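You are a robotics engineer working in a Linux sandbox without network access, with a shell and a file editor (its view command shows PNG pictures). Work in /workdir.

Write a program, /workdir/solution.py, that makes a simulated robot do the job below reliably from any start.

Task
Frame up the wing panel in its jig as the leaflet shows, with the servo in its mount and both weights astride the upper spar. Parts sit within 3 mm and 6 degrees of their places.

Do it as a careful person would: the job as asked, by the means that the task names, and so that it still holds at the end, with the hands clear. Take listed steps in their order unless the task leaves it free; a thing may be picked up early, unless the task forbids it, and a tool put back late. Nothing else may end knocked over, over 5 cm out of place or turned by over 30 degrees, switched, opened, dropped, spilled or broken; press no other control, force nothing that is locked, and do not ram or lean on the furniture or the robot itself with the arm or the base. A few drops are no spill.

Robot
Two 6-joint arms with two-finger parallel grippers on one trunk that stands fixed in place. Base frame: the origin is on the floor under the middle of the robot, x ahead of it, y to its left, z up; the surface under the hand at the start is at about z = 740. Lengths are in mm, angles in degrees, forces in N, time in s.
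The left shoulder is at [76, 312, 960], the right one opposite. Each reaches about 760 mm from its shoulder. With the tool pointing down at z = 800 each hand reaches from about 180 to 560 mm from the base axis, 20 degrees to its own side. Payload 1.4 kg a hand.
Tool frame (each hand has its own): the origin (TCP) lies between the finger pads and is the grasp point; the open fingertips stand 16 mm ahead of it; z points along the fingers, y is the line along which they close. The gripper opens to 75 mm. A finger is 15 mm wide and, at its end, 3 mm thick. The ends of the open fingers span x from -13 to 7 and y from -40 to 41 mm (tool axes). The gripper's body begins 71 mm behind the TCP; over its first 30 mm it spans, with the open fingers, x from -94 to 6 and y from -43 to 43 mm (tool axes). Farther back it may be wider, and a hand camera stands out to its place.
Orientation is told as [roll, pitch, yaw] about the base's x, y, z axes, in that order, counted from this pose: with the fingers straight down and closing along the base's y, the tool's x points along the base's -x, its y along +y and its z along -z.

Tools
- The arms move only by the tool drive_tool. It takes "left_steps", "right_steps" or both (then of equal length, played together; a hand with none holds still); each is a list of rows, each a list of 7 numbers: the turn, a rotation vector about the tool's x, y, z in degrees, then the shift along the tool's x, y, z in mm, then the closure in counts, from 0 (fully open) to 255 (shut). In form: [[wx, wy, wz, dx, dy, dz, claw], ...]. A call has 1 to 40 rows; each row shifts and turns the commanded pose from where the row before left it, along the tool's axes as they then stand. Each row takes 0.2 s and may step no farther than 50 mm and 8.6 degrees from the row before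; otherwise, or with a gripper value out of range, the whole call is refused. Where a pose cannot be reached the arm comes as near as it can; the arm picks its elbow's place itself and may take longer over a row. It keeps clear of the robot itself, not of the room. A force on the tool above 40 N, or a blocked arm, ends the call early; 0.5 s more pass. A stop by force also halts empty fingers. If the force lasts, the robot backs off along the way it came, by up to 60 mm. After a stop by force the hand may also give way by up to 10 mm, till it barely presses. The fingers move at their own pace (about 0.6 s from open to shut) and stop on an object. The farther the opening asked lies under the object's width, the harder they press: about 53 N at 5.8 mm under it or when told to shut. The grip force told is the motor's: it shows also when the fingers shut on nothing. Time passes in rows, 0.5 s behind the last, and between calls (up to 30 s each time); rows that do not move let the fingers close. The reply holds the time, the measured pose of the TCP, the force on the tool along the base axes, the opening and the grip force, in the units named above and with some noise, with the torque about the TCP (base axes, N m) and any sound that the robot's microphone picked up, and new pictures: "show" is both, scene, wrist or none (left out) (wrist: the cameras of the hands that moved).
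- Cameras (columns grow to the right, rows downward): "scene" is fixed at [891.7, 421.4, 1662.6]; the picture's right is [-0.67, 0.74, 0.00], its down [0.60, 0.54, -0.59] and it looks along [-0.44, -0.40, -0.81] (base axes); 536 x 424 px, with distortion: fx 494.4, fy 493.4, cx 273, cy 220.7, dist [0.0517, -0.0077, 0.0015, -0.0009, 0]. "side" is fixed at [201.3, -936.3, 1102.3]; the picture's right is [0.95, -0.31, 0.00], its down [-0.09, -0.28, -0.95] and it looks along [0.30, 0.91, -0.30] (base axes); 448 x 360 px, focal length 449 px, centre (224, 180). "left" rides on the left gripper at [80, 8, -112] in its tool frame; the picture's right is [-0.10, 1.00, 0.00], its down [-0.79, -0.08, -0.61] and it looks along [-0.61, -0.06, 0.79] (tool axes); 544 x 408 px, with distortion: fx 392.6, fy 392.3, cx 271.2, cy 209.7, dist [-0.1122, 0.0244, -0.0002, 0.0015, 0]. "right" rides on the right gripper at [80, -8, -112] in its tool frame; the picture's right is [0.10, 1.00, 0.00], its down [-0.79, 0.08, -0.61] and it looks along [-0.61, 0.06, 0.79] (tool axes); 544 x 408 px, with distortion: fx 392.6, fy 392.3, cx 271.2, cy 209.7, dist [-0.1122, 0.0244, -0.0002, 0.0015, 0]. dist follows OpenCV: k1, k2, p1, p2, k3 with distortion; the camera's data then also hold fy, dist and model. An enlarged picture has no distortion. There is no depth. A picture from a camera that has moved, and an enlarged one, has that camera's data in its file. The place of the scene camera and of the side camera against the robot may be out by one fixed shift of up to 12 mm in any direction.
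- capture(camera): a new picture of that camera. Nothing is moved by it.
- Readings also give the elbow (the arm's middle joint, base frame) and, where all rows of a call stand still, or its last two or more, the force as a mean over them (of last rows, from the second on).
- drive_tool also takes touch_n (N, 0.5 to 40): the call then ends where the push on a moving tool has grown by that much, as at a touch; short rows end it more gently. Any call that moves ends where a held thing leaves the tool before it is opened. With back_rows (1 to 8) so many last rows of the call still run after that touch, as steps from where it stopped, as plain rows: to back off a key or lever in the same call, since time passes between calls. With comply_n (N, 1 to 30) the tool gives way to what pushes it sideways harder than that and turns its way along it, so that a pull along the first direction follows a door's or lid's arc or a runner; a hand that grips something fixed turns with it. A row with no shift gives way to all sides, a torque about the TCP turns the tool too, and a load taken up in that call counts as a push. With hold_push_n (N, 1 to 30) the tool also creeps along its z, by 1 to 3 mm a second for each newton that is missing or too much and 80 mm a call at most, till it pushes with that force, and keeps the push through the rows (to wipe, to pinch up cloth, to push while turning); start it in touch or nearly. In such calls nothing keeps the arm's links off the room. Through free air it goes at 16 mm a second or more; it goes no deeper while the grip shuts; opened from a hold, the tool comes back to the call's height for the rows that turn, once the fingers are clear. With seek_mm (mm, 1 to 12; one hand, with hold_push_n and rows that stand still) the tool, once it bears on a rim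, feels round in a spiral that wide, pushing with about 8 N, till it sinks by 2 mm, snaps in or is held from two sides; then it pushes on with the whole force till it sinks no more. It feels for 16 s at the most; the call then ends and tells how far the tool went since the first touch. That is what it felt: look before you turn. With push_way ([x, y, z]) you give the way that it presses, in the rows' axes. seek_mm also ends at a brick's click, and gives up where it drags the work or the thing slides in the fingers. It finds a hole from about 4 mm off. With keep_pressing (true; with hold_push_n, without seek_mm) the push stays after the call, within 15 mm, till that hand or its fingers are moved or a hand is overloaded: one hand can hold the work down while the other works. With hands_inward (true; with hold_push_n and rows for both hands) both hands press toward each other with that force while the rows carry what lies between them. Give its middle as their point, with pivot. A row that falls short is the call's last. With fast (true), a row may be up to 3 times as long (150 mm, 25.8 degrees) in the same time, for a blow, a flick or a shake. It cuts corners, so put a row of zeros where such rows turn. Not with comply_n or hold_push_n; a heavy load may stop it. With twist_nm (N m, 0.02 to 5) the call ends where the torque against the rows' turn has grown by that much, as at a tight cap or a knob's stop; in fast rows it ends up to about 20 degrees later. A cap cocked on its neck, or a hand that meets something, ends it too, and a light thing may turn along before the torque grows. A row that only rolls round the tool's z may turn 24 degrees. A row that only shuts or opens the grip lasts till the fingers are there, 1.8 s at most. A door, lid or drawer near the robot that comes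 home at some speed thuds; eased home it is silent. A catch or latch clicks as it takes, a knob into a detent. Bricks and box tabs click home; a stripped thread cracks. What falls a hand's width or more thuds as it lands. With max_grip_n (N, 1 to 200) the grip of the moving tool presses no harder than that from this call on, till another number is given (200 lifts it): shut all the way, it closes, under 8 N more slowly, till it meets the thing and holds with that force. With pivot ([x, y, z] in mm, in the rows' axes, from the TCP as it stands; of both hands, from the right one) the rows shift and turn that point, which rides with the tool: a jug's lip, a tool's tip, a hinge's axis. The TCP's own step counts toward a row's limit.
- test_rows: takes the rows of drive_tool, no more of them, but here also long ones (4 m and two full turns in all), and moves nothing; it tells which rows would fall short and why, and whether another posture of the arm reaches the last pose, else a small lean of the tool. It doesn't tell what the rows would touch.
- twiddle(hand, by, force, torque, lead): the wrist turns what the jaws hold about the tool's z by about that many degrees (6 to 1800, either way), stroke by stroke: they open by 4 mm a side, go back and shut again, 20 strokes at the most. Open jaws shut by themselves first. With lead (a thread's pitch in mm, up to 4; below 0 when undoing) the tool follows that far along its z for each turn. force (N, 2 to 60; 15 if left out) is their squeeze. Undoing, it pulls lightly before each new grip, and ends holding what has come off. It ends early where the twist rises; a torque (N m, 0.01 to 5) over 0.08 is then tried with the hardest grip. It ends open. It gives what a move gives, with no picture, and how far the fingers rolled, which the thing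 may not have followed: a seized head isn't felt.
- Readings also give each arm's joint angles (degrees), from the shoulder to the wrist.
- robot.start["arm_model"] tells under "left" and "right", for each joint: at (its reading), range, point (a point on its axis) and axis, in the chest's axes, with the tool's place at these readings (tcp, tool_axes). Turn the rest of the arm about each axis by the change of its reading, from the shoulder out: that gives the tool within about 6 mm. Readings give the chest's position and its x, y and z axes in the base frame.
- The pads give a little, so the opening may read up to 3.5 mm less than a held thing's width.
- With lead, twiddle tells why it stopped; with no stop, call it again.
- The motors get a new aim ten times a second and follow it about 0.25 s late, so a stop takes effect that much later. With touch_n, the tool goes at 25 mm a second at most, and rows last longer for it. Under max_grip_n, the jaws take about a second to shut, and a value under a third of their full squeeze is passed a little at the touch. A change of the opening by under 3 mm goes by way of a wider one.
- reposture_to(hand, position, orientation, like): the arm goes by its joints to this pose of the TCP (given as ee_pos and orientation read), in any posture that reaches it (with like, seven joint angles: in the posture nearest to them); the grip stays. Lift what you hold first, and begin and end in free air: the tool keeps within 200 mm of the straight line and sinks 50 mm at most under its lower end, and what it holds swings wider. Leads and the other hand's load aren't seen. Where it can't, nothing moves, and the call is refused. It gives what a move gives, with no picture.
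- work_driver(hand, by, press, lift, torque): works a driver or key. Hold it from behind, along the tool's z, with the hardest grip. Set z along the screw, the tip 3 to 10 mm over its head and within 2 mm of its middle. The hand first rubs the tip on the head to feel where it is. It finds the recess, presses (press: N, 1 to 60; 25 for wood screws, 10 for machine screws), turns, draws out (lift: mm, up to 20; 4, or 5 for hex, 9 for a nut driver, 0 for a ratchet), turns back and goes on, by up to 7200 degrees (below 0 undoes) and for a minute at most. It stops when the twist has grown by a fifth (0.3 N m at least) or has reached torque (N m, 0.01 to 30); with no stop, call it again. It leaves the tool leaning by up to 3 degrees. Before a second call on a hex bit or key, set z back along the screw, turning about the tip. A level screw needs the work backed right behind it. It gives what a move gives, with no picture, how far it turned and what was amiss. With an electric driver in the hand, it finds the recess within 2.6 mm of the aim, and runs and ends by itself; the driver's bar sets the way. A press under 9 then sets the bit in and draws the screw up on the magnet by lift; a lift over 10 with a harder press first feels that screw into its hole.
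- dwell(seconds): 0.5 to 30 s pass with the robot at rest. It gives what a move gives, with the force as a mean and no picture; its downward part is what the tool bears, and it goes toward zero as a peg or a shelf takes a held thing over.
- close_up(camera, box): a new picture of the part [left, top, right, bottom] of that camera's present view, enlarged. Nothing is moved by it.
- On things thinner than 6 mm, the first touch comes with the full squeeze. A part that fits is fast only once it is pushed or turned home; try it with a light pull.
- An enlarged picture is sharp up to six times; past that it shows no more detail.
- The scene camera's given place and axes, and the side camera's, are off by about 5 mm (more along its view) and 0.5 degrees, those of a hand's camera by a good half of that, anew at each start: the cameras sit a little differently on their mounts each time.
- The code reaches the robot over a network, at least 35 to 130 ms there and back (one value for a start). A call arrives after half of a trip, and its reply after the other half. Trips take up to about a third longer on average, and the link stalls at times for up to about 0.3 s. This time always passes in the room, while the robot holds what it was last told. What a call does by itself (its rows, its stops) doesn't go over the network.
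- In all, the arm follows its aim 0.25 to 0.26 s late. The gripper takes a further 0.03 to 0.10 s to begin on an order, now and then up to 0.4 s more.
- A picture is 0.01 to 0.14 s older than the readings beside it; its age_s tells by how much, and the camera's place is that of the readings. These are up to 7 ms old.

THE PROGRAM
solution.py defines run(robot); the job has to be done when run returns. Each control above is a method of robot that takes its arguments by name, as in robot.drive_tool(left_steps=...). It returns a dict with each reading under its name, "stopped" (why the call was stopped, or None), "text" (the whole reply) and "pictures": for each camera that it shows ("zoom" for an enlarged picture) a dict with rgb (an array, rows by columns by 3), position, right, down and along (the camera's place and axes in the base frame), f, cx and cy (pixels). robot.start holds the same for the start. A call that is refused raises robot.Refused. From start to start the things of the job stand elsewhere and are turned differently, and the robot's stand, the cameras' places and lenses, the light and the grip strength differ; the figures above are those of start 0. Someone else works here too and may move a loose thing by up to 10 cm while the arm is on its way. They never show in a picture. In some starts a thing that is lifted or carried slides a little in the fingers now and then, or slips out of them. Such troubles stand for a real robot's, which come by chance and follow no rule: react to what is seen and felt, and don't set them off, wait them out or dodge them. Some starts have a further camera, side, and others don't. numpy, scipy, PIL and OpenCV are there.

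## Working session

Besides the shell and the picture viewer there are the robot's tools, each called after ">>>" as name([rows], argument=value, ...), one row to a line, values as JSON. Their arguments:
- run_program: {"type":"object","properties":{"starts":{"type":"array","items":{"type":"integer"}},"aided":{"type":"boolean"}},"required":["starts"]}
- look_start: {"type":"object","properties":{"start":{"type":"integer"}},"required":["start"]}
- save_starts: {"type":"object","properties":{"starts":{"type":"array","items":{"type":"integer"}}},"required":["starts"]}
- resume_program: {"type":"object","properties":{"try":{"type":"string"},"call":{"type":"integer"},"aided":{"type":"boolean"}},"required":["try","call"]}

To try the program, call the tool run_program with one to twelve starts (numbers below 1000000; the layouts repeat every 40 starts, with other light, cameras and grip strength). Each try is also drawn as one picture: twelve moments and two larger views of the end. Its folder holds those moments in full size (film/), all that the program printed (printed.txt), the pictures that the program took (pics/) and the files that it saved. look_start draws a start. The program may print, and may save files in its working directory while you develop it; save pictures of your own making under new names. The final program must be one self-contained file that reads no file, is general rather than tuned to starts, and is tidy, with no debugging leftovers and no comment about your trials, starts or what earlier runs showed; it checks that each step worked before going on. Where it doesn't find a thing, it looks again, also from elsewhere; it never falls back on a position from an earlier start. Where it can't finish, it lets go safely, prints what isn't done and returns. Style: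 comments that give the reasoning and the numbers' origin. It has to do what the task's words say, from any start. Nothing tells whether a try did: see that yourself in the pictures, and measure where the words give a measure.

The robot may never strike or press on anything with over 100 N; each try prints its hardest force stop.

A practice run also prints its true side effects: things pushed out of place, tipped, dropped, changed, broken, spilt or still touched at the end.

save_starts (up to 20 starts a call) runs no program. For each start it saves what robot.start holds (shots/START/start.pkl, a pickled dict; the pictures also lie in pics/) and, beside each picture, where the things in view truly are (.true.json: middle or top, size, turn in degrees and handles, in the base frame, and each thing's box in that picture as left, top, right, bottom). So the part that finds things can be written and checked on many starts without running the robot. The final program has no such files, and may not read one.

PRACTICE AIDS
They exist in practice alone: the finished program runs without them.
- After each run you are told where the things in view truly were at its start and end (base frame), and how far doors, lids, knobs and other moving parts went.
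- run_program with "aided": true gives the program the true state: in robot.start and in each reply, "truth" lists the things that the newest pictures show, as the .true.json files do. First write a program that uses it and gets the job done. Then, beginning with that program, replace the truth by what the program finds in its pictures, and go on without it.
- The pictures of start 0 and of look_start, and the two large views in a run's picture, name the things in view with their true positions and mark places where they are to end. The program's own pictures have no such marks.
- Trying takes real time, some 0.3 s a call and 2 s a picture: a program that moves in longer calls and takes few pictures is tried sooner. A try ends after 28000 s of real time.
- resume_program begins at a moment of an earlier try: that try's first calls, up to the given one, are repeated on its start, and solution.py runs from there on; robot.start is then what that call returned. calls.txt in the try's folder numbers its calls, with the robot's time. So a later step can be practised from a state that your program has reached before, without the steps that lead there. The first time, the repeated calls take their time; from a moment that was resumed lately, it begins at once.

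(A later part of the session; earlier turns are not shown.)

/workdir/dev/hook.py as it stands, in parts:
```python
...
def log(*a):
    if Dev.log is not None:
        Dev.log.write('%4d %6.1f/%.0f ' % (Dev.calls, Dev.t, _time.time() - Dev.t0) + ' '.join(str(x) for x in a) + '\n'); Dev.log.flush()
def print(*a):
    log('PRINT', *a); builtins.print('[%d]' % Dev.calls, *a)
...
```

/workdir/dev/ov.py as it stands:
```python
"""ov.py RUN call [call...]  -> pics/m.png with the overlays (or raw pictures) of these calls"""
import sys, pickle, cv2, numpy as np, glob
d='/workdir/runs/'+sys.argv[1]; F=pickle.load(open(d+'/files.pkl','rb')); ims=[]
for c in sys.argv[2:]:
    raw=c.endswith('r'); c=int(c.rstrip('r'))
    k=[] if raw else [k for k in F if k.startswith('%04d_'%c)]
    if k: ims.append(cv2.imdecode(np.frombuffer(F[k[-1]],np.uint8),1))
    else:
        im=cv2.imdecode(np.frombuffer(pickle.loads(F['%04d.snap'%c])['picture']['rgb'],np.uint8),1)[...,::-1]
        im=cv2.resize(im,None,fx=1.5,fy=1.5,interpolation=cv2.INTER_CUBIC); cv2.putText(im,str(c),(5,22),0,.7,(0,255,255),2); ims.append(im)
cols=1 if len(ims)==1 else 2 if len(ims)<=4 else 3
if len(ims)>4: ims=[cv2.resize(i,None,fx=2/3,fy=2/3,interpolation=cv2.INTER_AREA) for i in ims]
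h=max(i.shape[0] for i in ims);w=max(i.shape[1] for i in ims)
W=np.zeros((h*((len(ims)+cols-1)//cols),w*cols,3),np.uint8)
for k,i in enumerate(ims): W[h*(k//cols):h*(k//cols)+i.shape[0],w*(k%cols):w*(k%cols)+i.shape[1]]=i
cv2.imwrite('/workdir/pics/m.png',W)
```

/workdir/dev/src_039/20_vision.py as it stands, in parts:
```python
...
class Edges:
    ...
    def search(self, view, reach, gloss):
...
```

```bash
cd /workdir && cat dev/hook.py dev/build.py dev/lg.sh dev/sub.py dev/rl.py dev/t8.py; ls runs | tail -14
```

```text
# ---------------- development hook (not in the final program) ----------------
import pickle, base64, os, traceback, zlib, time as _time, builtins
np.set_printoptions(precision=1, suppress=True, linewidth=200)
KINDS = {k.name: k for k in KIT}
class Dev:
    calls = 0; t = 0.; truth = {}; log = None; job = None; last = None; pics = 0; replies = []
def log(*a):
    if Dev.log is not None:
        Dev.log.write('%4d %6.1f/%.0f ' % (Dev.calls, Dev.t, _time.time() - Dev.t0) + ' '.join(str(x) for x in a) + '\n'); Dev.log.flush()
def print(*a):
    log('PRINT', *a); builtins.print('[%d]' % Dev.calls, *a)
def fmt(T):
    if T is None: return 'None'
    return '(%.1f %.1f %.1f|%.1f %.1f %.1f)' % (*T[:3, 3], *Rotation.from_matrix(T[:3, :3]).as_euler('xyz', degrees=True))
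def ftool(T): return fmt(T @ pose(TOOL_DOWN))
class Proxy:
    def __init__(s, r): s._r = r; s.start = r.start; s.Refused = r.Refused
    def __getattr__(s, name):
        f = getattr(s._r, name)
        def call(**k):
            Dev.calls += 1
            if Dev.calls == 900: raise Halt
            r = f(**k); Dev.t = r.get('t', Dev.t); Dev.last = r
            if 'truth' in r and r.get('pictures'): Dev.truth = r['truth']
            if r.get('pictures'): Dev.pics += 1
            Dev.replies.append((Dev.calls, name, k, {a: b for a, b in r.items() if a not in ('pictures',)}))
            if r.get('stopped'): log('STOPPED', r['stopped'])
            extra = [l for l in r.get('text', '').split('\n') if any(w in l.lower() for w in ('sound', 'heard', 'thud', 'click', 'slid', 'short'))]
            if name == 'test_rows': log('  test', r['text'][:250]); extra = []
            if extra: log('TEXT', extra)
            return r
        return call
def dump(job):
    d = dict(cal=dict(job.calibration.__dict__), calls=Dev.calls, job={k: v for k, v in job.__dict__.items() if k not in ('calibration', 'arms', 'left', 'right', 'things', 'robot', 'find_jig', 'take_stock', 'tried', 'leads')})
    idx = lambda t: None if t is None else [i for i, o in enumerate(job.things) if o is t][0]
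    d['arms'] = [dict({k: v for k, v in a.__dict__.items() if k not in ('robot', 'calibration', 'chain', 'load', 'lens', 'cell', 'move')}, move=a.move and (a.move.grasp.tool, a.move.grasp.width), chain=dict(a.chain.__dict__), load=idx(a.load),
                      lens=dict(a.lens, rgb=a.lens['rgb'].shape)) for a in job.arms]
    d['things'] = [dict({k: v for k, v in t.__dict__.items() if isinstance(v, (np.ndarray, int, float, bool, np.bool_, type(None), str, list))}, kind=t.kind.name, holder=t.holder and t.holder.side) for t in job.things]
    return pickle.dumps(d)
def restore(blob, robot):
    d = pickle.loads(blob); job = object.__new__(_Job); job.__dict__.update(d['job']); job.robot = robot; job.tried = []; job.leads = []
    job.calibration = Calibration.__new__(Calibration); job.calibration.__dict__.update(d['cal'])
    job.arms = []
    for a in d['arms']:
        arm = Arm.__new__(Arm); arm.__dict__.update(a); arm.robot, arm.calibration = robot, job.calibration
        arm.chain = Chain.__new__(Chain); arm.chain.__dict__.update(a['chain']); arm.lens = dict(a['lens'], rgb=np.zeros(a['lens']['rgb'], np.uint8)); job.arms.append(arm)
        if arm.__dict__.get('move'): arm.move = Move(); arm.move.grasp = Grasp(*a['move'], 0)
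    job.left, job.right = job.arms; job.things = []
    for t in d['things']:
        th = Thing(KINDS[t['kind']]); th.__dict__.update(t); th.kind = KINDS[t['kind']]; th.holder = t['holder'] and getattr(job, t['holder']); job.things.append(th)
    for arm in job.arms: arm.load = None if arm.load is None else job.things[arm.load]
    Dev.calls = d['calls']
    return job
def save_overlay(view, sightings, tag):
    if Dev.log is None: return
    im = cv2.resize(view.rgb.astype(np.uint8), None, fx=1.5, fy=1.5, interpolation=cv2.INTER_CUBIC)[..., ::-1].copy()
    for s in sightings:
        if hasattr(s, 'edges'):
            for p, f in zip(view.project(s.edges.points), s.found):
                cv2.circle(im, tuple(np.round(((p + .5) * 1.5 - .5) * 8).astype(int)), 7, (0, 255, 0) if f else (0, 0, 255), -1, cv2.LINE_AA, 3)
    cv2.putText(im, '%d %s' % (Dev.calls, tag), (5, 22), 0, .7, (0, 255, 255), 2)
    Dev.files['%04d_%s.jpg' % (Dev.calls, tag.replace(' ', '_'))] = cv2.imencode('.jpg', im, [1, 85])[1].tobytes()
def truth_of(thing):
    """True middle minus estimated middle, in the jig frame."""
    things = Dev.truth.get('things', []) if isinstance(Dev.truth, dict) else Dev.truth
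    if not things or thing.T is None or Dev.true_jig is None: return ''
    word = thing.kind.name.split()[0]
    c = [t for t in things if word in t['name'] and 'centre' in t]
    if not c: return ''
    m = thing.middle(); t = min(c, key=lambda t: np.linalg.norm(np.array(t['centre']) - Dev.true_jig - m))
    return 'TRUE %s yaw %s tilt %s off %s' % (np.array(t['centre']) - Dev.true_jig, t['yaw'], t['tilt'], np.array(t['centre']) - Dev.true_jig - m)
def wrap(cls, name, after, before=None):
    f = getattr(cls, name); static = any(isinstance(c.__dict__.get(name), staticmethod) for c in cls.__mro__)
    def g(self, *a, **k):
        if before: before(self, *a, **k)
        r = f(*a, **k) if static else f(self, *a, **k)
        if after: after(r, self, *a, **k)
        return r
    setattr(cls, name, g)
_likelier, _track = likelier, track
def likelier(a, b):
    Dev.sighting = _likelier(a, b); Dev.alt = '[%.0f|%.0f]' % (a.merit(), b.merit()); return Dev.sighting
Dev.tracks = []
def track(*a, **k):
    s = Dev.sighting = _track(*a, **k); Dev.alt = ''; Dev.tracks = Dev.tracks[-200:] + [s]; return s
def _shot(r, self, arm, *a, **k):
    Dev.tracks = []; Dev.before = self.T.copy()
    if Dev.job is not None and Dev.log is not None:
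        p = Dev.last['pictures']['zoom']
        Dev.files['%04d.snap' % Dev.calls] = pickle.dumps(dict(job=dump(Dev.job), side=arm.side, truth=Dev.truth, picture=dict(p, rgb=cv2.imencode('.png', p['rgb'])[1].tobytes())))
wrap(Shot, '__init__', _shot)
def _jig(r, self, shot):
    s = max(Dev.tracks, key=Sighting.merit) if Dev.tracks else Sighting(None, None)
    d = to_twist(inv(Dev.before) @ shot.T); tip = apply(inv(shot.arm.camera_mount()), (0, 0, 16))
    log('  look', shot.arm.side[0], 'jig', r, '%.2f %d' % (s.share, s.count), 'tipshift', apply(shot.T, tip) - apply(Dev.before, tip), 'tool', ftool(shot.arm.tool()))
    Dev.jig_sighting = s
    if not r: save_overlay(shot.view, [s], 'nojig')
wrap(Cell, 'learn_from_jig', _jig)
wrap(Cell, 'learn_from_fingers', lambda r, self, arm: log('  fingers', arm.side, r, '%.2f %d' % (Dev.tracks[-1].share, Dev.tracks[-1].count), self.calibration.part(arm.side, Calibration.MOUNT) / [DEG, DEG, DEG, 1, 1, 1]))
def _loc(r, self, shot, thing, *a, **k):
    s = Dev.sighting; log('  locate', shot.arm.side[0], thing.kind.name, r, '%.2f %d' % (s.share, s.count), Dev.alt, fmt(thing.T), truth_of(thing)); save_overlay(shot.view, [s, Dev.jig_sighting], 'loc')
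wrap(Cell, 'locate', _loc); wrap(Cell, 'locate_at', _loc)
def _load(r, self, shot, th, *a):
    s = Dev.sighting; t = to_twist(inv(FINGERTIP) @ th.T @ inv(Dev.held) @ FINGERTIP) / [DEG, DEG, DEG, 1, 1, 1]
    log('  load', 'own' if shot.arm is th.holder else 'side', r is not None, '%.2f %d' % (s.share, s.count), Dev.alt, fmt(th.where()), 'slid', t if shot.arm is th.holder else t[[1, 3, 5]], truth_of(th)); save_overlay(shot.view, [s, Dev.jig_sighting], 'load')
wrap(Cell, 'sight_load', _load, lambda self, shot, th, *a: setattr(Dev, 'held', th.T))
def _ident(r, self, looks, thing, poses):
    r = r[0].T, r[1], r[0]; shot = looks[-1][0]; mine = [s for s in Dev.tracks if hasattr(s, 'edges') and s.edges.view is shot.view and (r[0] is None or not thing.kind.differ(s.T, r[0], 15, 20))]
    s = max(mine or [Sighting(None, None)], key=Sighting.merit)
    log('  identify', thing.kind.name, 'margin', r[1], len(looks), len(poses), '%.2f %d' % (r[2].share, r[2].count), fmt(r[0]), truth_of(Thing(thing.kind, r[0]))); save_overlay(shot.view, [s], 'ident'); Dev.sighting = s
wrap(Finder, 'identify', _ident, lambda *a, **k: setattr(Dev, 'tracks', []))
wrap(Finder, 'survey', lambda r, self, *a, **k: log('  leads', [(l.hue, l.middle[:2].round().tolist(), round(l.area), round(np.ptp(l.points @ l.axis))) for l in self.leads]))
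def _play(r, self, aims, claw=None, **k):
    log('  play', self.side[0], len(aims), 'tool', ftool(self.tool()), 'w %.1f' % self.opening, 'F', np.array(Dev.last[self.side + '_ft_force']), ('held ' + fmt(self.load.where())) if self.load else '', 'lead', np.round(self.aimed - self.q, 2).tolist(), np.round(self.leads, 2).tolist())
wrap(Arm, 'play', _play)
def _follow(r, self, path, claw=None, free=True, forces=None):
    m = gap(self.chain.pose(path[-1]), self.chain.pose(self.q))[0]
    if free and m > 3: log('  miss %.1f F %.1f' % (m, self.force))
wrap(Arm, 'follow', _follow)
def _plan(m, self, thing, place):
    if m.grasp is None: return log(' PLAN none', thing.kind.name, fmt(thing.T))
    t = m.grasp.tool @ FINGERTIP
    log(' PLAN', thing.kind.name, m.arm.side, 'tip', t[:3, 3], 'from', ftool(thing.T @ m.grasp.tool), 'to', ftool(m.place.T @ m.grasp.tool), 'cost %.1f' % m.cost, 'final', any(gap(m.place.T, w.T)[0] < .1 for w in place.ways(thing.kind)), 'open', m.opening, m.parting)
wrap(Planner, 'plan', _plan)
for _n in 'pick put line_up level_spar nudge is_home let_go check push_out recover find make_room review give_back withdraw'.split():
    if hasattr(Job, _n): wrap(Job, _n, (lambda n: lambda r, *a, **k: isinstance(r, (bool, np.bool_)) and log(' ', n, '->', r))(_n), (lambda n: lambda *a, **k: log(' ' + n.upper()))(_n))
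def _stock(r, self):
    for t in self.things: log('  stock', t.kind.name, fmt(t.T), truth_of(t))
wrap(Finder, 'take_stock', _stock)
class Halt(BaseException): pass
def _before_install(self, *a, **k):
    n = sum(t.placed for t in self.things)
    Dev.files['step%02d.state' % n] = dump(self)
    log('STEP', n, STEPS[n][0] if n < len(STEPS) else '', 'pics', Dev.pics)
    if n >= STOP_AT: raise Halt
wrap(Job, 'install', None, _before_install)
_run, _Job = run, Job
def run(robot):
    global Job
    Dev.log = open('log.txt', 'w'); Dev.files = {}; Dev.true_jig = None; Dev.replies = []; Dev.calls = Dev.pics = 0; Dev.job = None
    robot = Proxy(robot); t0 = Dev.t0 = _time.time()
    Dev.truth = robot.start.get('truth', [])
    things = Dev.truth.get('things', []) if isinstance(Dev.truth, dict) else Dev.truth
    if RESUME:
        blob, Dev.true_jig = pickle.loads(zlib.decompress(base64.b64decode(RESUME)))
    else:
        ribs = [t['centre'] for t in things if 'rib' in t['name']]
        if len(ribs) == 9: Dev.true_jig = np.array([ribs[0][0] - 35, min(r[1] for r in ribs) - 201, 766])
    Dev.files['true_jig'] = Dev.true_jig
    def make(robot):
        Dev.job = restore(blob, robot) if RESUME else _Job(robot)
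        if RESUME:
            Dev.job.find_jig = Dev.job.take_stock = lambda: None
        return Dev.job
    class JobMaker:
        def __new__(cls, robot=None): return make(robot) if robot is not None else object.__new__(_Job)
    Job = JobMaker
    try:
        _run(robot)
    except Halt:
        print('halted')
    except Exception:
        log(traceback.format_exc()); print('CRASH', traceback.format_exc()[-200:])
    finally:
        Job = _Job
        builtins.print('calls %d pics %d t %.0f real %.0f' % (Dev.calls, Dev.pics, Dev.t, _time.time() - t0))
        Dev.files['replies'] = Dev.replies
        pickle.dump(Dev.files, open('files.pkl', 'wb'))
"""build.py [final] | [stop=K] [resume=runs/NNN_startS:K]"""
import sys, glob, pickle, base64, zlib
o=dict(a.split('=') if '=' in a else (a,1) for a in sys.argv[1:])
src=''.join(open(f).read() for f in sorted(glob.glob('/workdir/src/*.py')))
if 'final' not in o:
    res=''
    if 'resume' in o:
        d,k=o['resume'].split(':'); F=pickle.load(open(d+'/files.pkl','rb')); blob=pickle.loads(F['%04d.snap'%int(k[1:])])['job'] if k[0]=='c' else F['step%02d.state'%int(k)]
        res=base64.b64encode(zlib.compress(pickle.dumps((blob,F['true_jig'])))).decode(); print('resume at call',pickle.loads(blob)['calls'])
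    src+='\nSTOP_AT=%d\nRESUME=%r\n'%(int(o.get('stop',99)),res)+open('/workdir/dev/hook.py').read()
    if 'extra' in o: src+=open(o['extra']).read()
open('/workdir/solution.py','w').write(src); compile(src,'s','exec')
#!/bin/bash
# lg.sh RUN FROM TO [grep pattern]
awk -v a=$2 -v b=$3 '$1>=a && $1<=b' /workdir/runs/$1/log.txt | grep -E "${4:-.}" | sed -E 's/^ *([0-9]+) +[0-9.\/]+ +/\1 /; s/ lead .*//; s/-0\.0/0/g; s/ +/ /g; s/\[ /[/g; s/ yaw / y/; s/ tilt / t/; s/tool \([^)]*\) (w [0-9.]+) (F \[[^]]*\]) held/\1 \2 held/; s/(look . jig [A-Za-z]+ [0-9.]+ [0-9]+ tipshift \[[^]]*\]).*/\1/; s/True/T/; s/ jig T//; s/tipshift //' | cut -c1-190
def sub(p,old,new):
    s=open('/workdir/src/'+p).read(); assert s.count(old)==1,(p,old,s.count(old)); open('/workdir/src/'+p,'w').write(s.replace(old,new))
def between(p,a,b,new):
    s=open('/workdir/src/'+p).read(); i=s.index(a); j=s.index(b,i) if b else len(s); open('/workdir/src/'+p,'w').write(s[:i]+new+s[j:])
exec(open('/workdir/dev/dv.py').read())
STOP_AT=99;RESUME=''
_p=print
exec(compile(open('/workdir/dev/hook.py').read(),'hook','exec'),globals())
print=_p
np.set_printoptions(precision=2,suppress=True,linewidth=190)
_F={}
def files(run):
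    if run not in _F: _F[run]=pickle.load(open('/workdir/runs/'+run+'/files.pkl','rb'))
    return _F[run]
def snap(run,c):
    d=pickle.loads(files(run)['%04d.snap'%c]); job=restore(d['job'],None); p=d['picture']; p['rgb']=cv2.imdecode(np.frombuffer(p['rgb'],np.uint8),1)
    shot=Shot.__new__(Shot); shot.arm=getattr(job,d['side']); shot.view=View(p); shot.refresh(); Dev.before=shot.T; Dev.truth=d['truth']; Dev.true_jig=files(run)['true_jig']; Dev.tracks=[]
    return job,shot
def moves(run,side,state='step00.state'):
    """(call, rows of joint aims, q before, q after)"""
    F=files(run); k=sorted(k for k in F if k.endswith('.state'))[0]; job=restore(F[k],None); arm=getattr(job,side); first=Dev.calls; T=arm.aim; q=arm.q; a=arm.aimed; out=[]
    for c,name,k,r in F['replies']:
        if c>first and name=='drive_tool' and side+'_steps' in k:
            aims=[a]
            for row in k[side+'_steps']:
                T=T@from_twist(np.r_[np.array(row[:3])*DEG,row[3:6]]); a=arm.chain.solve(T,a)[0]; aims.append(a)
            read=at(*r[side+'_ee_pos'],*r[side+'_orientation'])@pose(TOOL_DOWN); q1=arm.chain.solve(read,np.array(r[side+'_joint angles'])[JOINTS])[0]
            out.append((c,np.array(aims),q,q1)); q=q1
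    return out
import sys; sys.path.insert(0,'/workdir/dev')
from tplan import *
def trial(x,y,kind,T):
    j=world(x,y); j.things=j.things[:15]
    for (name,k,place) in STEPS[:15]:
        th=next(t for t in j.things if t.kind is k and not t.placed); th.T=place.T; th.placed=True
    if kind is SERVO: th=Thing(MOUNT,STEPS[15][2].T); th.placed=True; j.things.append(th)
    th=Thing(kind,T); j.things.append(th); th.T=j.relief(T[:3,3],th).settled(kind,T); place=next(p for _,k,p in STEPS if k is kind); o=[]
    for k in range(4):
        m=j.plan(th,place)
        if m.grasp is None: o.append('FAIL'); break
        m.final=any(gap(m.place.T,w.T)[0]<.1 for w in place.ways(kind)); o.append(describe(m)); th.T=m.place.T if m.place.tipped is None else m.place.tipped
        if m.final: break
    print((x,y),kind.name,T[:3,3],round(heading(T)),' '.join(o))
for a in eval(sys.argv[1]): trial(*a)
039_start201
039_start202
039_start203
039_start205
039_start206
039_start210
039_start211
039_start213
039_start217
039_start218
039_start225
039_start226
fake0
fake1
```

```bash
cd /workdir && for s in 210 226 217; do echo == $s; tail -n 60 runs/039_start$s/log.txt | cut -c1-190 | grep -v "^ *[0-9]* *look" | tail -n 32; done
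```

```text
== 210
 579 1194.1/1975   look r jig True 0.79 323 tipshift [ 0.  -0.1 -0. ] tool (-149.4 -399.8 167.5|0.7 -39.6 42.5)
 579 1194.1/1975   locate r leading edge True 0.94 164 [111|154] (-83.4 -1.6 2.1|-0.6 -4.3 -0.5) 
 580 1203.7/1983   play l 36 tool (-133.6 1.0 143.5|-0.1 -10.0 -0.4) w 0.2 F [-1.1  1.6  0.7]  lead [0.24, 0.82, -1.02, 0.75, 0.46, 0.38] [[0.14, -0.41, -0.55, -0.11, -0.18, -0.02], [0.25, 0
 581 1203.7/1985   look l jig True 0.95 550 tipshift [-0.2  0.7 -0.2] tool (-133.8 1.2 143.9|-0.0 -9.8 -0.3)
 581 1203.7/1985   locate l leading edge True 1.00 146 [146|138] (-81.6 0.5 0.3|0.0 0.0 -0.0) 
 581 1203.7/1985  CHECK
 582 1203.7/1987   look r jig True 0.98 611 tipshift [-0.  0.  0.] tool (-149.2 -400.1 167.7|0.6 -39.6 42.5)
 582 1203.7/1987   locate r trailing edge True 1.00 85 [85|86] (88.3 -0.0 -0.0|-0.0 -0.4 0.0) 
 582 1203.7/1987  CHECK
 583 1203.7/1988   look r jig True 0.83 395 tipshift [ 0. -0. -0.] tool (-149.2 -400.1 167.7|0.6 -39.6 42.5)
 583 1203.7/1988   locate r carbon spar True 0.74 151 [97|99] (-55.2 -0.3 17.0|-0.0 0.0 0.0) 
 583 1203.7/1988  CHECK
 584 1203.7/1990   look r jig True 0.94 456 tipshift [ 0. -0. -0.] tool (-149.2 -400.1 167.7|0.6 -39.6 42.5)
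 584 1203.7/1990   locate r carbon spar True 0.83 92 [73|64] (31.5 -0.2 13.5|-0.0 0.0 0.1) 
 585 1203.7/1991   look r jig True 0.86 427 tipshift [-0. -0. -0.] tool (-149.2 -400.1 167.7|0.6 -39.6 42.5)
 585 1203.7/1991   locate r spruce spar True 0.87 97 [83|80] (-25.4 1.0 20.1|-0.0 0.0 -0.1) 
 586 1203.7/1993   look r jig True 0.96 347 tipshift [-0. -0. -0.] tool (-149.2 -400.1 167.7|0.6 -39.6 42.5)
 586 1203.7/1993   locate r mount True 0.93 53 [49|48] (4.6 -18.3 10.0|-0.1 0.1 0.4) 
 586 1203.7/1993  CHECK
 587 1203.7/1995   look r jig True 0.96 329 tipshift [-0. -0. -0.] tool (-149.2 -400.1 167.7|0.6 -39.6 42.5)
 587 1203.7/1995   locate r servo True 0.75 41 [27|12] (4.6 -18.2 5.7|-0.2 -0.8 -1.4) 
 588 1213.5/2004   play l 36 tool (-148.5 401.3 172.2|0.4 -40.0 -43.5) w 74.9 F [ 0.4 -0.1 -0.2]  lead [0.4, -0.58, 0.31, 0.06, -0.1, 0.44] [[0.14, -0.38, -0.65, -0.09, -0.18, -0.02], [0.24,
 588 1213.5/2004  CHECK
 589 1213.5/2006   look l jig True 0.93 584 tipshift [0.8 0.2 0.9] tool (-148.7 400.7 174.0|0.8 -40.2 -43.8)
 589 1213.5/2006   locate l weight True 0.99 87 [86|86] (-24.9 95.8 17.9|-0.4 0.1 1.0) 
 589 1213.5/2006  CHECK
 590 1213.5/2007   look r jig True 0.94 597 tipshift [ 0. -0. -0.] tool (-149.2 -400.4 167.8|0.6 -39.6 42.5)
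 590 1213.5/2007   locate r weight True 0.97 84 [81|82] (-25.7 -131.9 18.0|0.1 -0.0 0.5) 
 590 1213.5/2007 STEP 18 weight by the tip pics 249
 590 1213.5/2007 PRINT the orange rib is out of place under other parts
 590 1213.5/2007  WITHDRAW
 590 1213.5/2007 PRINT Not done: orange rib in slot 6
== 226
 684 1503.7/2470   locate r leading edge True 0.81 104 [79|60] (-81.9 0.2 0.1|0.0 0.2 -0.0) 
 684 1503.7/2470  CHECK
 685 1503.7/2471   look r jig True 0.95 576 tipshift [0. 0. 0.] tool (-68.6 -380.2 150.0|-0.2 -40.0 48.4)
 685 1503.7/2471   locate r trailing edge True 0.99 71 [70|66] (88.9 -0.0 0.1|-0.0 -0.1 0.1) 
 685 1503.7/2471  CHECK
 686 1503.7/2472   look r jig True 0.77 337 tipshift [ 0. -0. -0.] tool (-68.6 -380.2 150.0|-0.2 -40.0 48.4)
 686 1503.7/2472   locate r carbon spar False 0.46 87 [-16|-15] (-55.2 0.4 17.1|0.0 0.0 -179.8) 
 687 1514.5/2480   play l 39 tool (-104.4 1.1 151.7|0.3 -9.7 0.2) w 0.0 F [ 0.4 -0.5  1.1]  lead [0.17, 0.17, 0.05, 0.12, 0.48, 0.23] [[-0.11, -0.32, -0.19, -0.27, -0.25, -0.16], [0.14, 0.47
 688 1514.5/2481   look l jig True 0.92 607 tipshift [ 0.1  0.5 -0.3] tool (-104.1 1.6 151.4|0.5 -9.5 0.3)
 688 1514.5/2482   locate l carbon spar True 0.77 198 [140|141] (-55.5 0.0 17.0|0.0 0.0 -0.1) 
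 688 1514.5/2482  CHECK
 689 1514.5/2483   look r jig True 0.88 330 tipshift [ 0.1 -0.   0. ] tool (-68.5 -380.4 150.1|-0.2 -40.0 48.4)
 689 1514.5/2483   locate r carbon spar True 0.80 122 [91|98] (31.6 -0.2 13.5|-0.0 0.0 0.1) 
 690 1514.5/2484   look r jig True 0.79 307 tipshift [-0. -0. -0.] tool (-68.5 -380.4 150.1|-0.2 -40.0 48.4)
 690 1514.5/2484   locate r spruce spar True 0.78 79 [57|51] (-25.2 0.7 20.1|-0.0 0.0 -0.1) 
 691 1514.5/2485   look r jig True 0.86 317 tipshift [ 0. -0.  0.] tool (-68.4 -380.5 150.1|-0.2 -40.0 48.4)
 691 1514.5/2485   locate r mount True 0.89 65 [57|60] (4.2 -19.4 9.7|-0.1 0.0 0.6) 
 691 1514.5/2485  CHECK
 692 1514.5/2486   look r jig True 0.87 312 tipshift [ 0. -0.  0.] tool (-68.4 -380.5 150.1|-0.2 -40.0 48.4)
 692 1514.5/2487   locate r servo True 0.77 56 [39|26] (4.3 -19.4 5.5|0.3 -0.4 -0.2) 
 693 1514.5/2487   test every row is in reach
 694 1524.5/2495   play l 39 tool (-150.3 400.1 170.7|0.3 -40.1 -43.4) w 74.9 F [ 0.5  0.8 -0.4]  lead [0.11, -0.15, -0.1, 0.02, -0.05, 0.12] [[-0.11, -0.34, -0.14, -0.28, -0.23, -0.16], [0.
 694 1524.5/2495  CHECK
 695 1524.5/2496   look l jig True 0.95 636 tipshift [ 0.1 -0.   0.1] tool (-150.6 398.9 171.8|0.5 -40.2 -43.6)
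 695 1524.5/2496   locate l weight True 0.99 87 [86|83] (-25.0 95.0 18.0|-0.3 0.2 0.4) 
 695 1524.5/2496  CHECK
 696 1524.5/2498   look r jig True 0.90 570 tipshift [ 0. -0. -0.] tool (-68.5 -380.6 150.2|-0.2 -40.0 48.4)
 696 1524.5/2498   locate r weight True 0.99 88 [87|84] (-25.0 -132.6 18.1|0.4 -0.1 0.1) 
 696 1524.5/2498 STEP 18 weight by the tip pics 266
 696 1524.5/2498 PRINT the orange rib is out of place under other parts
 696 1524.5/2498  WITHDRAW
 696 1524.5/2498 PRINT Not done: orange rib in slot 6
== 217
 602 1254.4/2378   look r jig True 0.78 312 tipshift [ 0.1 -0.1 -0.1] tool (-149.5 -399.1 170.7|0.2 -39.7 42.8)
 602 1254.4/2378   locate r leading edge True 0.91 165 [121|149] (-82.8 -0.2 1.9|-0.7 -3.6 -0.8) 
 603 1263.9/2386   play r 38 tool (-131.8 -1.7 142.9|-0.0 -10.4 -0.9) w 0.0 F [ 0.1 -0.2  0.4]  lead [0.06, 0.37, -0.49, 0.26, -0.15, 0.29] [[-0.14, -0.44, -0.17, -0.11, -0.37, -0.14], [0.09
 604 1263.9/2387   look r jig True 0.93 545 tipshift [ 0.4 -0.8  0.6] tool (-131.3 -2.4 143.0|-0.1 -10.5 -1.0)
 604 1263.9/2387   locate r leading edge True 1.00 155 [155|140] (-81.3 0.4 0.3|0.0 0.0 -0.2) 
 605 1272.5/2395   play r 38 tool (-148.4 -400.2 171.2|-0.1 -40.1 43.3) w 75.1 F [-0.1 -0.6  0.2]  lead [-0.16, 0.08, 0.36, 0.03, -0.32, -0.04] [[-0.15, -0.43, -0.23, -0.03, -0.38, -0.15], [
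 605 1272.5/2395  CHECK
 606 1272.5/2397   look r jig True 0.96 608 tipshift [-0.3  0.6 -0.2] tool (-148.0 -399.1 171.0|0.0 -40.2 43.3)
 606 1272.5/2397   locate r trailing edge True 0.98 90 [88|85] (88.5 -0.0 0.0|-0.0 -0.6 0.1) 
 606 1272.5/2397  CHECK
 607 1272.5/2398   look r jig True 0.80 366 tipshift [ 0.1 -0.1 -0.2] tool (-148.1 -399.3 170.8|0.1 -40.2 43.2)
 607 1272.5/2398   locate r carbon spar True 0.73 150 [94|87] (-54.9 -0.6 16.9|-0.0 0.0 -0.1) 
 607 1272.5/2398  CHECK
 608 1272.5/2399   look r jig True 0.94 471 tipshift [ 0.  -0.1  0. ] tool (-148.0 -399.3 170.8|0.1 -40.2 43.2)
 608 1272.5/2399   locate r carbon spar True 0.87 109 [92|88] (31.9 -0.4 13.5|-0.0 0.0 0.0) 
 609 1272.5/2400   look r jig True 0.83 424 tipshift [-0. -0. -0.] tool (-148.1 -399.4 170.8|0.1 -40.2 43.2)
 609 1272.5/2400   locate r spruce spar True 0.88 100 [86|87] (-25.1 0.3 20.0|-0.0 0.0 -0.0) 
 610 1272.5/2402   look r jig True 0.95 352 tipshift [-0. -0.  0.] tool (-148.1 -399.4 170.8|0.1 -40.2 43.2)
 610 1272.5/2402   locate r mount True 0.75 45 [30|30] (4.3 -19.7 9.8|0.0 -0.1 0.4) 
 610 1272.5/2402  CHECK
 611 1272.5/2403   look r jig True 0.95 339 tipshift [-0. -0.  0.] tool (-148.1 -399.5 170.8|0.1 -40.2 43.3)
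 611 1272.5/2403   locate r servo True 0.80 60 [45|28] (4.5 -19.6 5.4|0.3 -1.0 -0.7) 
 611 1272.5/2403  CHECK
 612 1272.5/2404   look l jig True 0.89 603 tipshift [0. 0. 0.] tool (-150.9 400.5 170.1|0.3 -40.1 -43.0)
 612 1272.5/2405   locate l weight True 0.91 68 [61|62] (-24.9 95.1 18.0|-0.5 0.3 -0.5) 
 612 1272.5/2405  CHECK
 613 1272.5/2406   look r jig True 0.94 601 tipshift [-0. -0. -0.] tool (-148.0 -399.4 170.8|0.1 -40.2 43.2)
 613 1272.5/2406   locate r weight True 0.98 86 [84|82] (-24.7 -134.0 17.9|0.6 -0.3 0.6) 
 613 1272.5/2406 STEP 18 weight by the tip pics 281
 613 1272.5/2406 PRINT the balsa rib is out of place under other parts
 613 1272.5/2406  WITHDRAW
 613 1272.5/2406 PRINT Not done: balsa rib in slot 9
```

```bash
cd /workdir && cat > dev/rolls.py <<'EOF'
import re,sys,glob
for d in sorted(glob.glob('runs/%s_start*'%sys.argv[1])):
    L=open(d+'/log.txt').read().split('\n'); i=[k for k,l in enumerate(L) if l.endswith('REVIEW')]
    if not i: continue
    o=[]
    for l in L[i[0]:]:
        m=re.search(r'locate (.) (\w+) rib (\w+) ([\d.]+) (\d+) .*\(([-\d.]+) ([-\d.]+) ([-\d.]+)\|([-\d.]+) ([-\d.]+) ([-\d.]+)\)',l)
        if m: o.append('%d%s:%s'%(round((152-float(m[7]))/38)+1,m[1],m[9] if m[3]=='True' else '?'))
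    print(d[-8:],' '.join(o))
EOF
python3 dev/rolls.py 039; python3 dev/rolls.py 036; bash dev/lg.sh 039_start225 440 640 "PLAN|PRINT|identify|STEP|FIND|PICK|PUT|GIVE|RECOVER|test .*short|TEXT|STOP" | cut -c1-220 | head -90
```

```text
start201 1l:-1.9 2l:-1.1 6r:-2.4 5r:0.5 9r:0.4 8r:0.6 7r:0.8 4l:-1.0 3l:-0.9
start202 1l:-0.2 2l:-0.5 6r:-1.3 5r:0.1 9r:0.1 8r:1.2 7r:0.7 4l:0.2 3l:-0.7
start203 1l:-1.3 2l:-1.2 6r:-1.9 5r:0.2 9r:1.0 8r:1.5 7r:1.0 4l:-0.3 3l:-0.2
start205 1l:-1.0 2l:-1.7 6r:1.6 5r:0.1 9r:0.9 8r:1.1 7r:1.0 4l:-0.9 3l:-1.0
start206 1l:-1.6 2l:-1.5 6r:0.7 5r:0.1 9r:0.6 8r:1.0 7r:1.0 4l:-1.5 3l:-0.4
start210 1l:-0.7 2l:-1.1 6r:6.5 6r:6.3 5r:-1.0 9r:0.1 8r:1.2 7r:0.3 4l:-0.6 3l:-0.4
start211 1l:-2.6 2l:-1.5 6r:0.6 5r:-1.2 9r:0.5 8r:1.0 7r:0.7 4l:-1.4 3l:-1.0
start213 1l:-0.8 2l:-1.2 6r:0.1 5r:0.4 9r:0.7 8r:0.5 7r:1.1 4l:-0.4 3l:-0.7
start217 1l:-1.8 2l:-1.6 6r:1.3 5r:0.9 9r:4.0 9r:5.5 8r:1.5 7r:0.7 4l:-1.2 3l:-0.6
start226 1l:-0.7 2l:2.2 6r:5.0 6r:6.1 5r:-10.4 5r:-0.0 9r:0.6 8r:0.6 7r:0.5 4l:-0.2 3l:-0.8
_start32 
_start33 
_start34 
_start35 
_start36 
_start37 
_start38 
_start39 
_start64 
_start65 
_start66 
_start69 
453 identify servo margin False 1 2 0.00 0 None 
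455 identify servo margin False 2 5 0.00 0 None 
458 identify servo margin False 3 5 0.00 0 None 
461 identify servo margin False 4 10 0.00 0 None 
461 PRINT no hand can look at [-220. 0. -14.]
461 PRINT no hand can look at [-220. 150. -14.]
461 PRINT no hand can look at [-220. -150. -14.]
461 PRINT no hand can look at [-220. 300. -14.]
461 PRINT no hand can look at [-220. -300. -14.]
461 PRINT no hand can look at [-220. 450. -14.]
475 identify servo margin False 1 10 0.75 119 (-132.0 208.4 -14.0|-0.2 -0.1 -177.9) 
481 identify servo margin T 2 18 0.81 122 (-132.2 208.8 -13.9|0.2 0.2 -177.5) 
481 FIND
483 identify weight margin False 1 10 0.80 99 (10.7 459.9 -15.8|-24.4 6.5 42.4) 
485 identify weight margin T 2 19 1.00 126 (15.1 461.1 -16.9|-30.3 8.3 41.2) 
485 FIND
489 identify weight margin False 1 9 0.00 0 None 
492 identify weight margin T 2 19 1.00 132 (-84.9 461.4 -16.4|1.4 10.1 97.7) 
492 PLAN none mount (-193.8 260.7 -3.0|-180.0 -0.3 1.4)
492 PRINT no hand can grip the mount as it seems to lie
492 RECOVER
494 FIND
497 PRINT no hand can look at [-220. 261. -14.]
503 identify mount margin T 1 10 0.96 97 (-194.8 259.9 -2.9|179.9 -0.4 1.6) 
503 PLAN none mount (-194.8 259.9 -2.9|179.9 -0.4 1.6)
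503 PRINT no hand can grip the mount as it seems to lie
503 RECOVER
504 FIND
506 PRINT no hand can look at [-220. 260. -14.]
512 identify mount margin T 1 10 0.82 103 (-194.4 260.2 -13.9|0.1 -0.3 2.0) 
512 PLAN mount left tip [8.3 0. 5.6] from (-184.9 260.5 7.7|0.1 9.7 2.0) to (-140.4 -15.0 7.6|0.0 10.0 0.0) cost 9.1 final False open 58 58
512 PICK
521 PUT
525 PRINT the left arm cannot reach [-133. -14. 58.]
525 RECOVER
526 PUT
526 PRINT the left arm cannot reach [-133. -14. 64.]
526 RECOVER
527 GIVE_BACK
533 FIND
534 test left hand would fall short: row 5, 6, 7, 8, 9, 10, 11, 12, 13, 14, 15 (row 5: the arm would meet the robot's body; short by 11.0 mm and 0.0 degrees; another posture of the arm reach
534 PRINT the left arm would come too near the robot itself
535 test left hand would fall short: row 3, 4, 5, 6, 7, 8, 23, 24, 25, 26, 27 (row 3: the arm would meet the robot's body; short by 14.0 mm and 0.0 degrees; another posture of the arm reache
535 PRINT the left arm would come too near the robot itself
535 PRINT no hand can look at [-220. 260. -14.]
536 TEXT ["left hand out of reach, approached as far as the arm can: row 5 (row 5: the arm would meet the robot's body; short by 13.0 mm and 0.0 degrees)"]
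536 PRINT the left arm stopped short: out of reach
536 PRINT no hand can look at [-220. 300. -14.]
537 TEXT ["left hand out of reach, approached as far as the arm can: row 4 (row 4: the arm would meet the robot's body; short by 3.0 mm and 0.0 degrees)"]
537 PRINT the left arm stopped short: out of reach
543 PRINT no hand can look at [-220. 150. -14.]
545 PRINT no hand can look at [-220. 450. -14.]
549 PRINT no hand can look at [-220. 0. -14.]
553 PRINT no hand can look at [-220. -150. -14.]
558 PRINT no hand can look at [-220. -300. -14.]
570 PRINT no hand can look at [-220. 190. -14.]
572 PRINT no hand can look at [-220. 230. -14.]
578 PRINT no hand can look at [-220. 80. -14.]
581 PRINT no hand can look at [-220. 380. -14.]
587 PRINT no hand can look at [-220. -70. -14.]
593 PRINT no hand can look at [-220. -220. -14.]
597 PRINT no hand can look at [-220. -370. -14.]
607 PRINT the mount was not found
608 PRINT Not done: servo mount, servo, weight by the root, weight by the tip
```

```bash
cd /workdir && bash dev/lg.sh 039_start225 504 545 "" | grep -v leads | cut -c1-200; python3 dev/ov.py 039_start225 503 512 && echo ok
```

```text
504 play l 1 tool (-142.6 260.7 78.6|-0.3 30.2 -0.2) w 0.0 F [0.7 -0.4 -2.9] 
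504 FIND
505 play l 21 tool (-150.4 318.7 223.9|0.2 29.8 59.8) w 0.0 F [0.8 0. -0.5] 
506 look l 0.89 476 [0.1 -0.5 0.4]
506 PRINT no hand can look at [-220. 260. -14.]
507 play l 23 tool (-150.0 269.6 224.6|0.0 0 0.4) w 0.0 F [0.6 0.1 -0.3] 
508 look l 0.86 428 [0.8 0. 0.6]
509 test every row is in reach
510 play l 16 tool (-140.3 260.0 73.6|0.1 30.0 -0.2) w 0.0 F [-0.5 -0.2 0.7] 
511 look l jig False 0.00 0 [0. 0. 0.]
512 look l 0.89 103 [0.1 -1.3 0.6]
512 identify mount margin T 1 10 0.82 103 (-194.4 260.2 -13.9|0.1 -0.3 2.0) 
512 find -> T
512 PLAN mount left tip [8.3 0. 5.6] from (-184.9 260.5 7.7|0.1 9.7 2.0) to (-140.4 -15.0 7.6|0.0 10.0 0.0) cost 9.1 final False open 58 58
512 PICK
513 test every row is in reach
514 play l 13 tool (-184.4 261.1 154.1|0.2 9.5 1.8) w 58.1 F [3.2 -0.7 0.2] 
515 test every row is in reach
516 play l 15 tool (-184.7 262.3 23.8|0.4 9.8 2.1) w 58.1 F [-0.8 0. 0.7] 
517 look l jig False 0.00 0 [0. 0. 0.]
517 locate l mount False 0.00 0 [-0|-0] (-194.4 260.2 -13.9|0.1 -0.3 2.0) 
518 test every row is in reach
519 play l 8 tool (-186.4 260.7 8.9|0.3 10.0 2.2) w 58.1 F [-1.4 1.7 1.2] 
520 look l jig False 0.00 0 [0. 0. 0.]
520 locate l mount False 0.00 0 [-0|-0] (-194.4 260.2 -13.9|0.1 -0.3 2.0) 
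521 play l 3 tool (-187.1 260.2 9.0|0.2 10.0 2.3) w 42.0 F [0.7 -0.1 1.4] 
521 PUT
522 play l 37 w 41.4 F [-1. 2.4 0.2] held (-149.5 -15.0 61.3|-0.2 0.0 0.1)
523 play l 4 w 41.4 F [-3.1 4.4 -0.2] held (-148.9 -13.8 36.8|0.1 -0.2 0.2)
524 look l 0.96 216 [2.5 -1.4 0.9]
524 load own T 0.91 94 (-143.9 -16.4 31.1|-0.3 -18.3 -0.9) slid [0. -17.7 1.4 -1.5 -0.9 5. ] 
525 look r 0.69 232 [-0.2 -0.1 -0.3]
525 load side T 0.94 64 [60|68] (-141.9 -16.4 32.0|0.0 -31.5 -1.0) slid [-13.2 1.3 -0.9] 
525 LINE_UP
525 PRINT the left arm cannot reach [-133. -14. 58.]
525 RECOVER
526 play l 8 w 41.4 F [-1.3 2.2 -1.3] held (-141.8 -15.4 67.2|0.4 -31.4 -1.2)
526 PUT
526 PRINT the left arm cannot reach [-133. -14. 64.]
526 RECOVER
527 play l 1 w 41.4 F [0.3 -0.4 0.1] held (-141.9 -15.7 67.3|0.3 -31.4 -1.1)
527 GIVE_BACK
528 test every row is in reach
529 play l 23 w 41.4 F [0.9 -1.6 0. ] held (-194.7 259.2 139.3|0.0 0 2.0)
530 test every row is in reach
531 play l 15 w 41.4 F [0.2 0.3 1.7] held (-195.5 261.5 11.1|0.1 -0.2 2.1)
532 play l 21 w 41.4 F [-0.5 -0.6 8.1] held (-198.3 260.2 -6.5|0.2 1.0 2.3)
532 LET_GO
533 play l 3 tool (-189.8 260.8 15.0|0.3 11.5 2.4) w 58.2 F [1.1 -0.1 0.2] 
533 FIND
534 test left hand would fall short: row 5, 6, 7, 8, 9, 10, 11, 12, 13, 14, 15 (row 5: the arm would meet the robot's body; short by 11.0 mm and 0.0 degrees; another posture of the arm reach
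534 PRINT the left arm would come too near the robot itself
535 test left hand would fall short: row 3, 4, 5, 6, 7, 8, 23, 24, 25, 26, 27 (row 3: the arm would meet the robot's body; short by 14.0 mm and 0.0 degrees; another posture of the arm reache
535 PRINT the left arm would come too near the robot itself
535 PRINT no hand can look at [-220. 260. -14.]
536 TEXT ["left hand out of reach, approached as far as the arm can: row 5 (row 5: the arm would meet the robot's body; short by 13.0 mm and 0.0 degrees)"]
536 PRINT the left arm stopped short: out of reach
536 PRINT no hand can look at [-220. 300. -14.]
537 TEXT ["left hand out of reach, approached as far as the arm can: row 4 (row 4: the arm would meet the robot's body; short by 3.0 mm and 0.0 degrees)"]
537 PRINT the left arm stopped short: out of reach
538 play l 28 tool (5.8 207.1 209.9|0.0 -10.1 -0.1) w 0.1 F [-4. 2.6 -3. ] 
540 play l 1 tool (4.3 208.5 209.1|0.0 -9.9 0) w 0.1 F [1.7 -1.5 0.8] 
541 look l 0.82 438 [0.2 -0.2 -0.5]
542 play l 31 tool (-172.4 308.3 232.3|-0.5 10.0 90.0) w 0.1 F [1.5 0. 0.2] 
543 look l 0.90 217 [0.2 -0. 0.7]
543 PRINT no hand can look at [-220. 150. -14.]
544 play l 21 tool (-150.7 127.3 229.1|0.3 19.9 30.3) w 0.1 F [-1.1 0.1 -0.6] 
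545 look l 0.91 168 [2.4 -0.6 0.8]
545 PRINT no hand can look at [-220. 450. -14.]
ok
```

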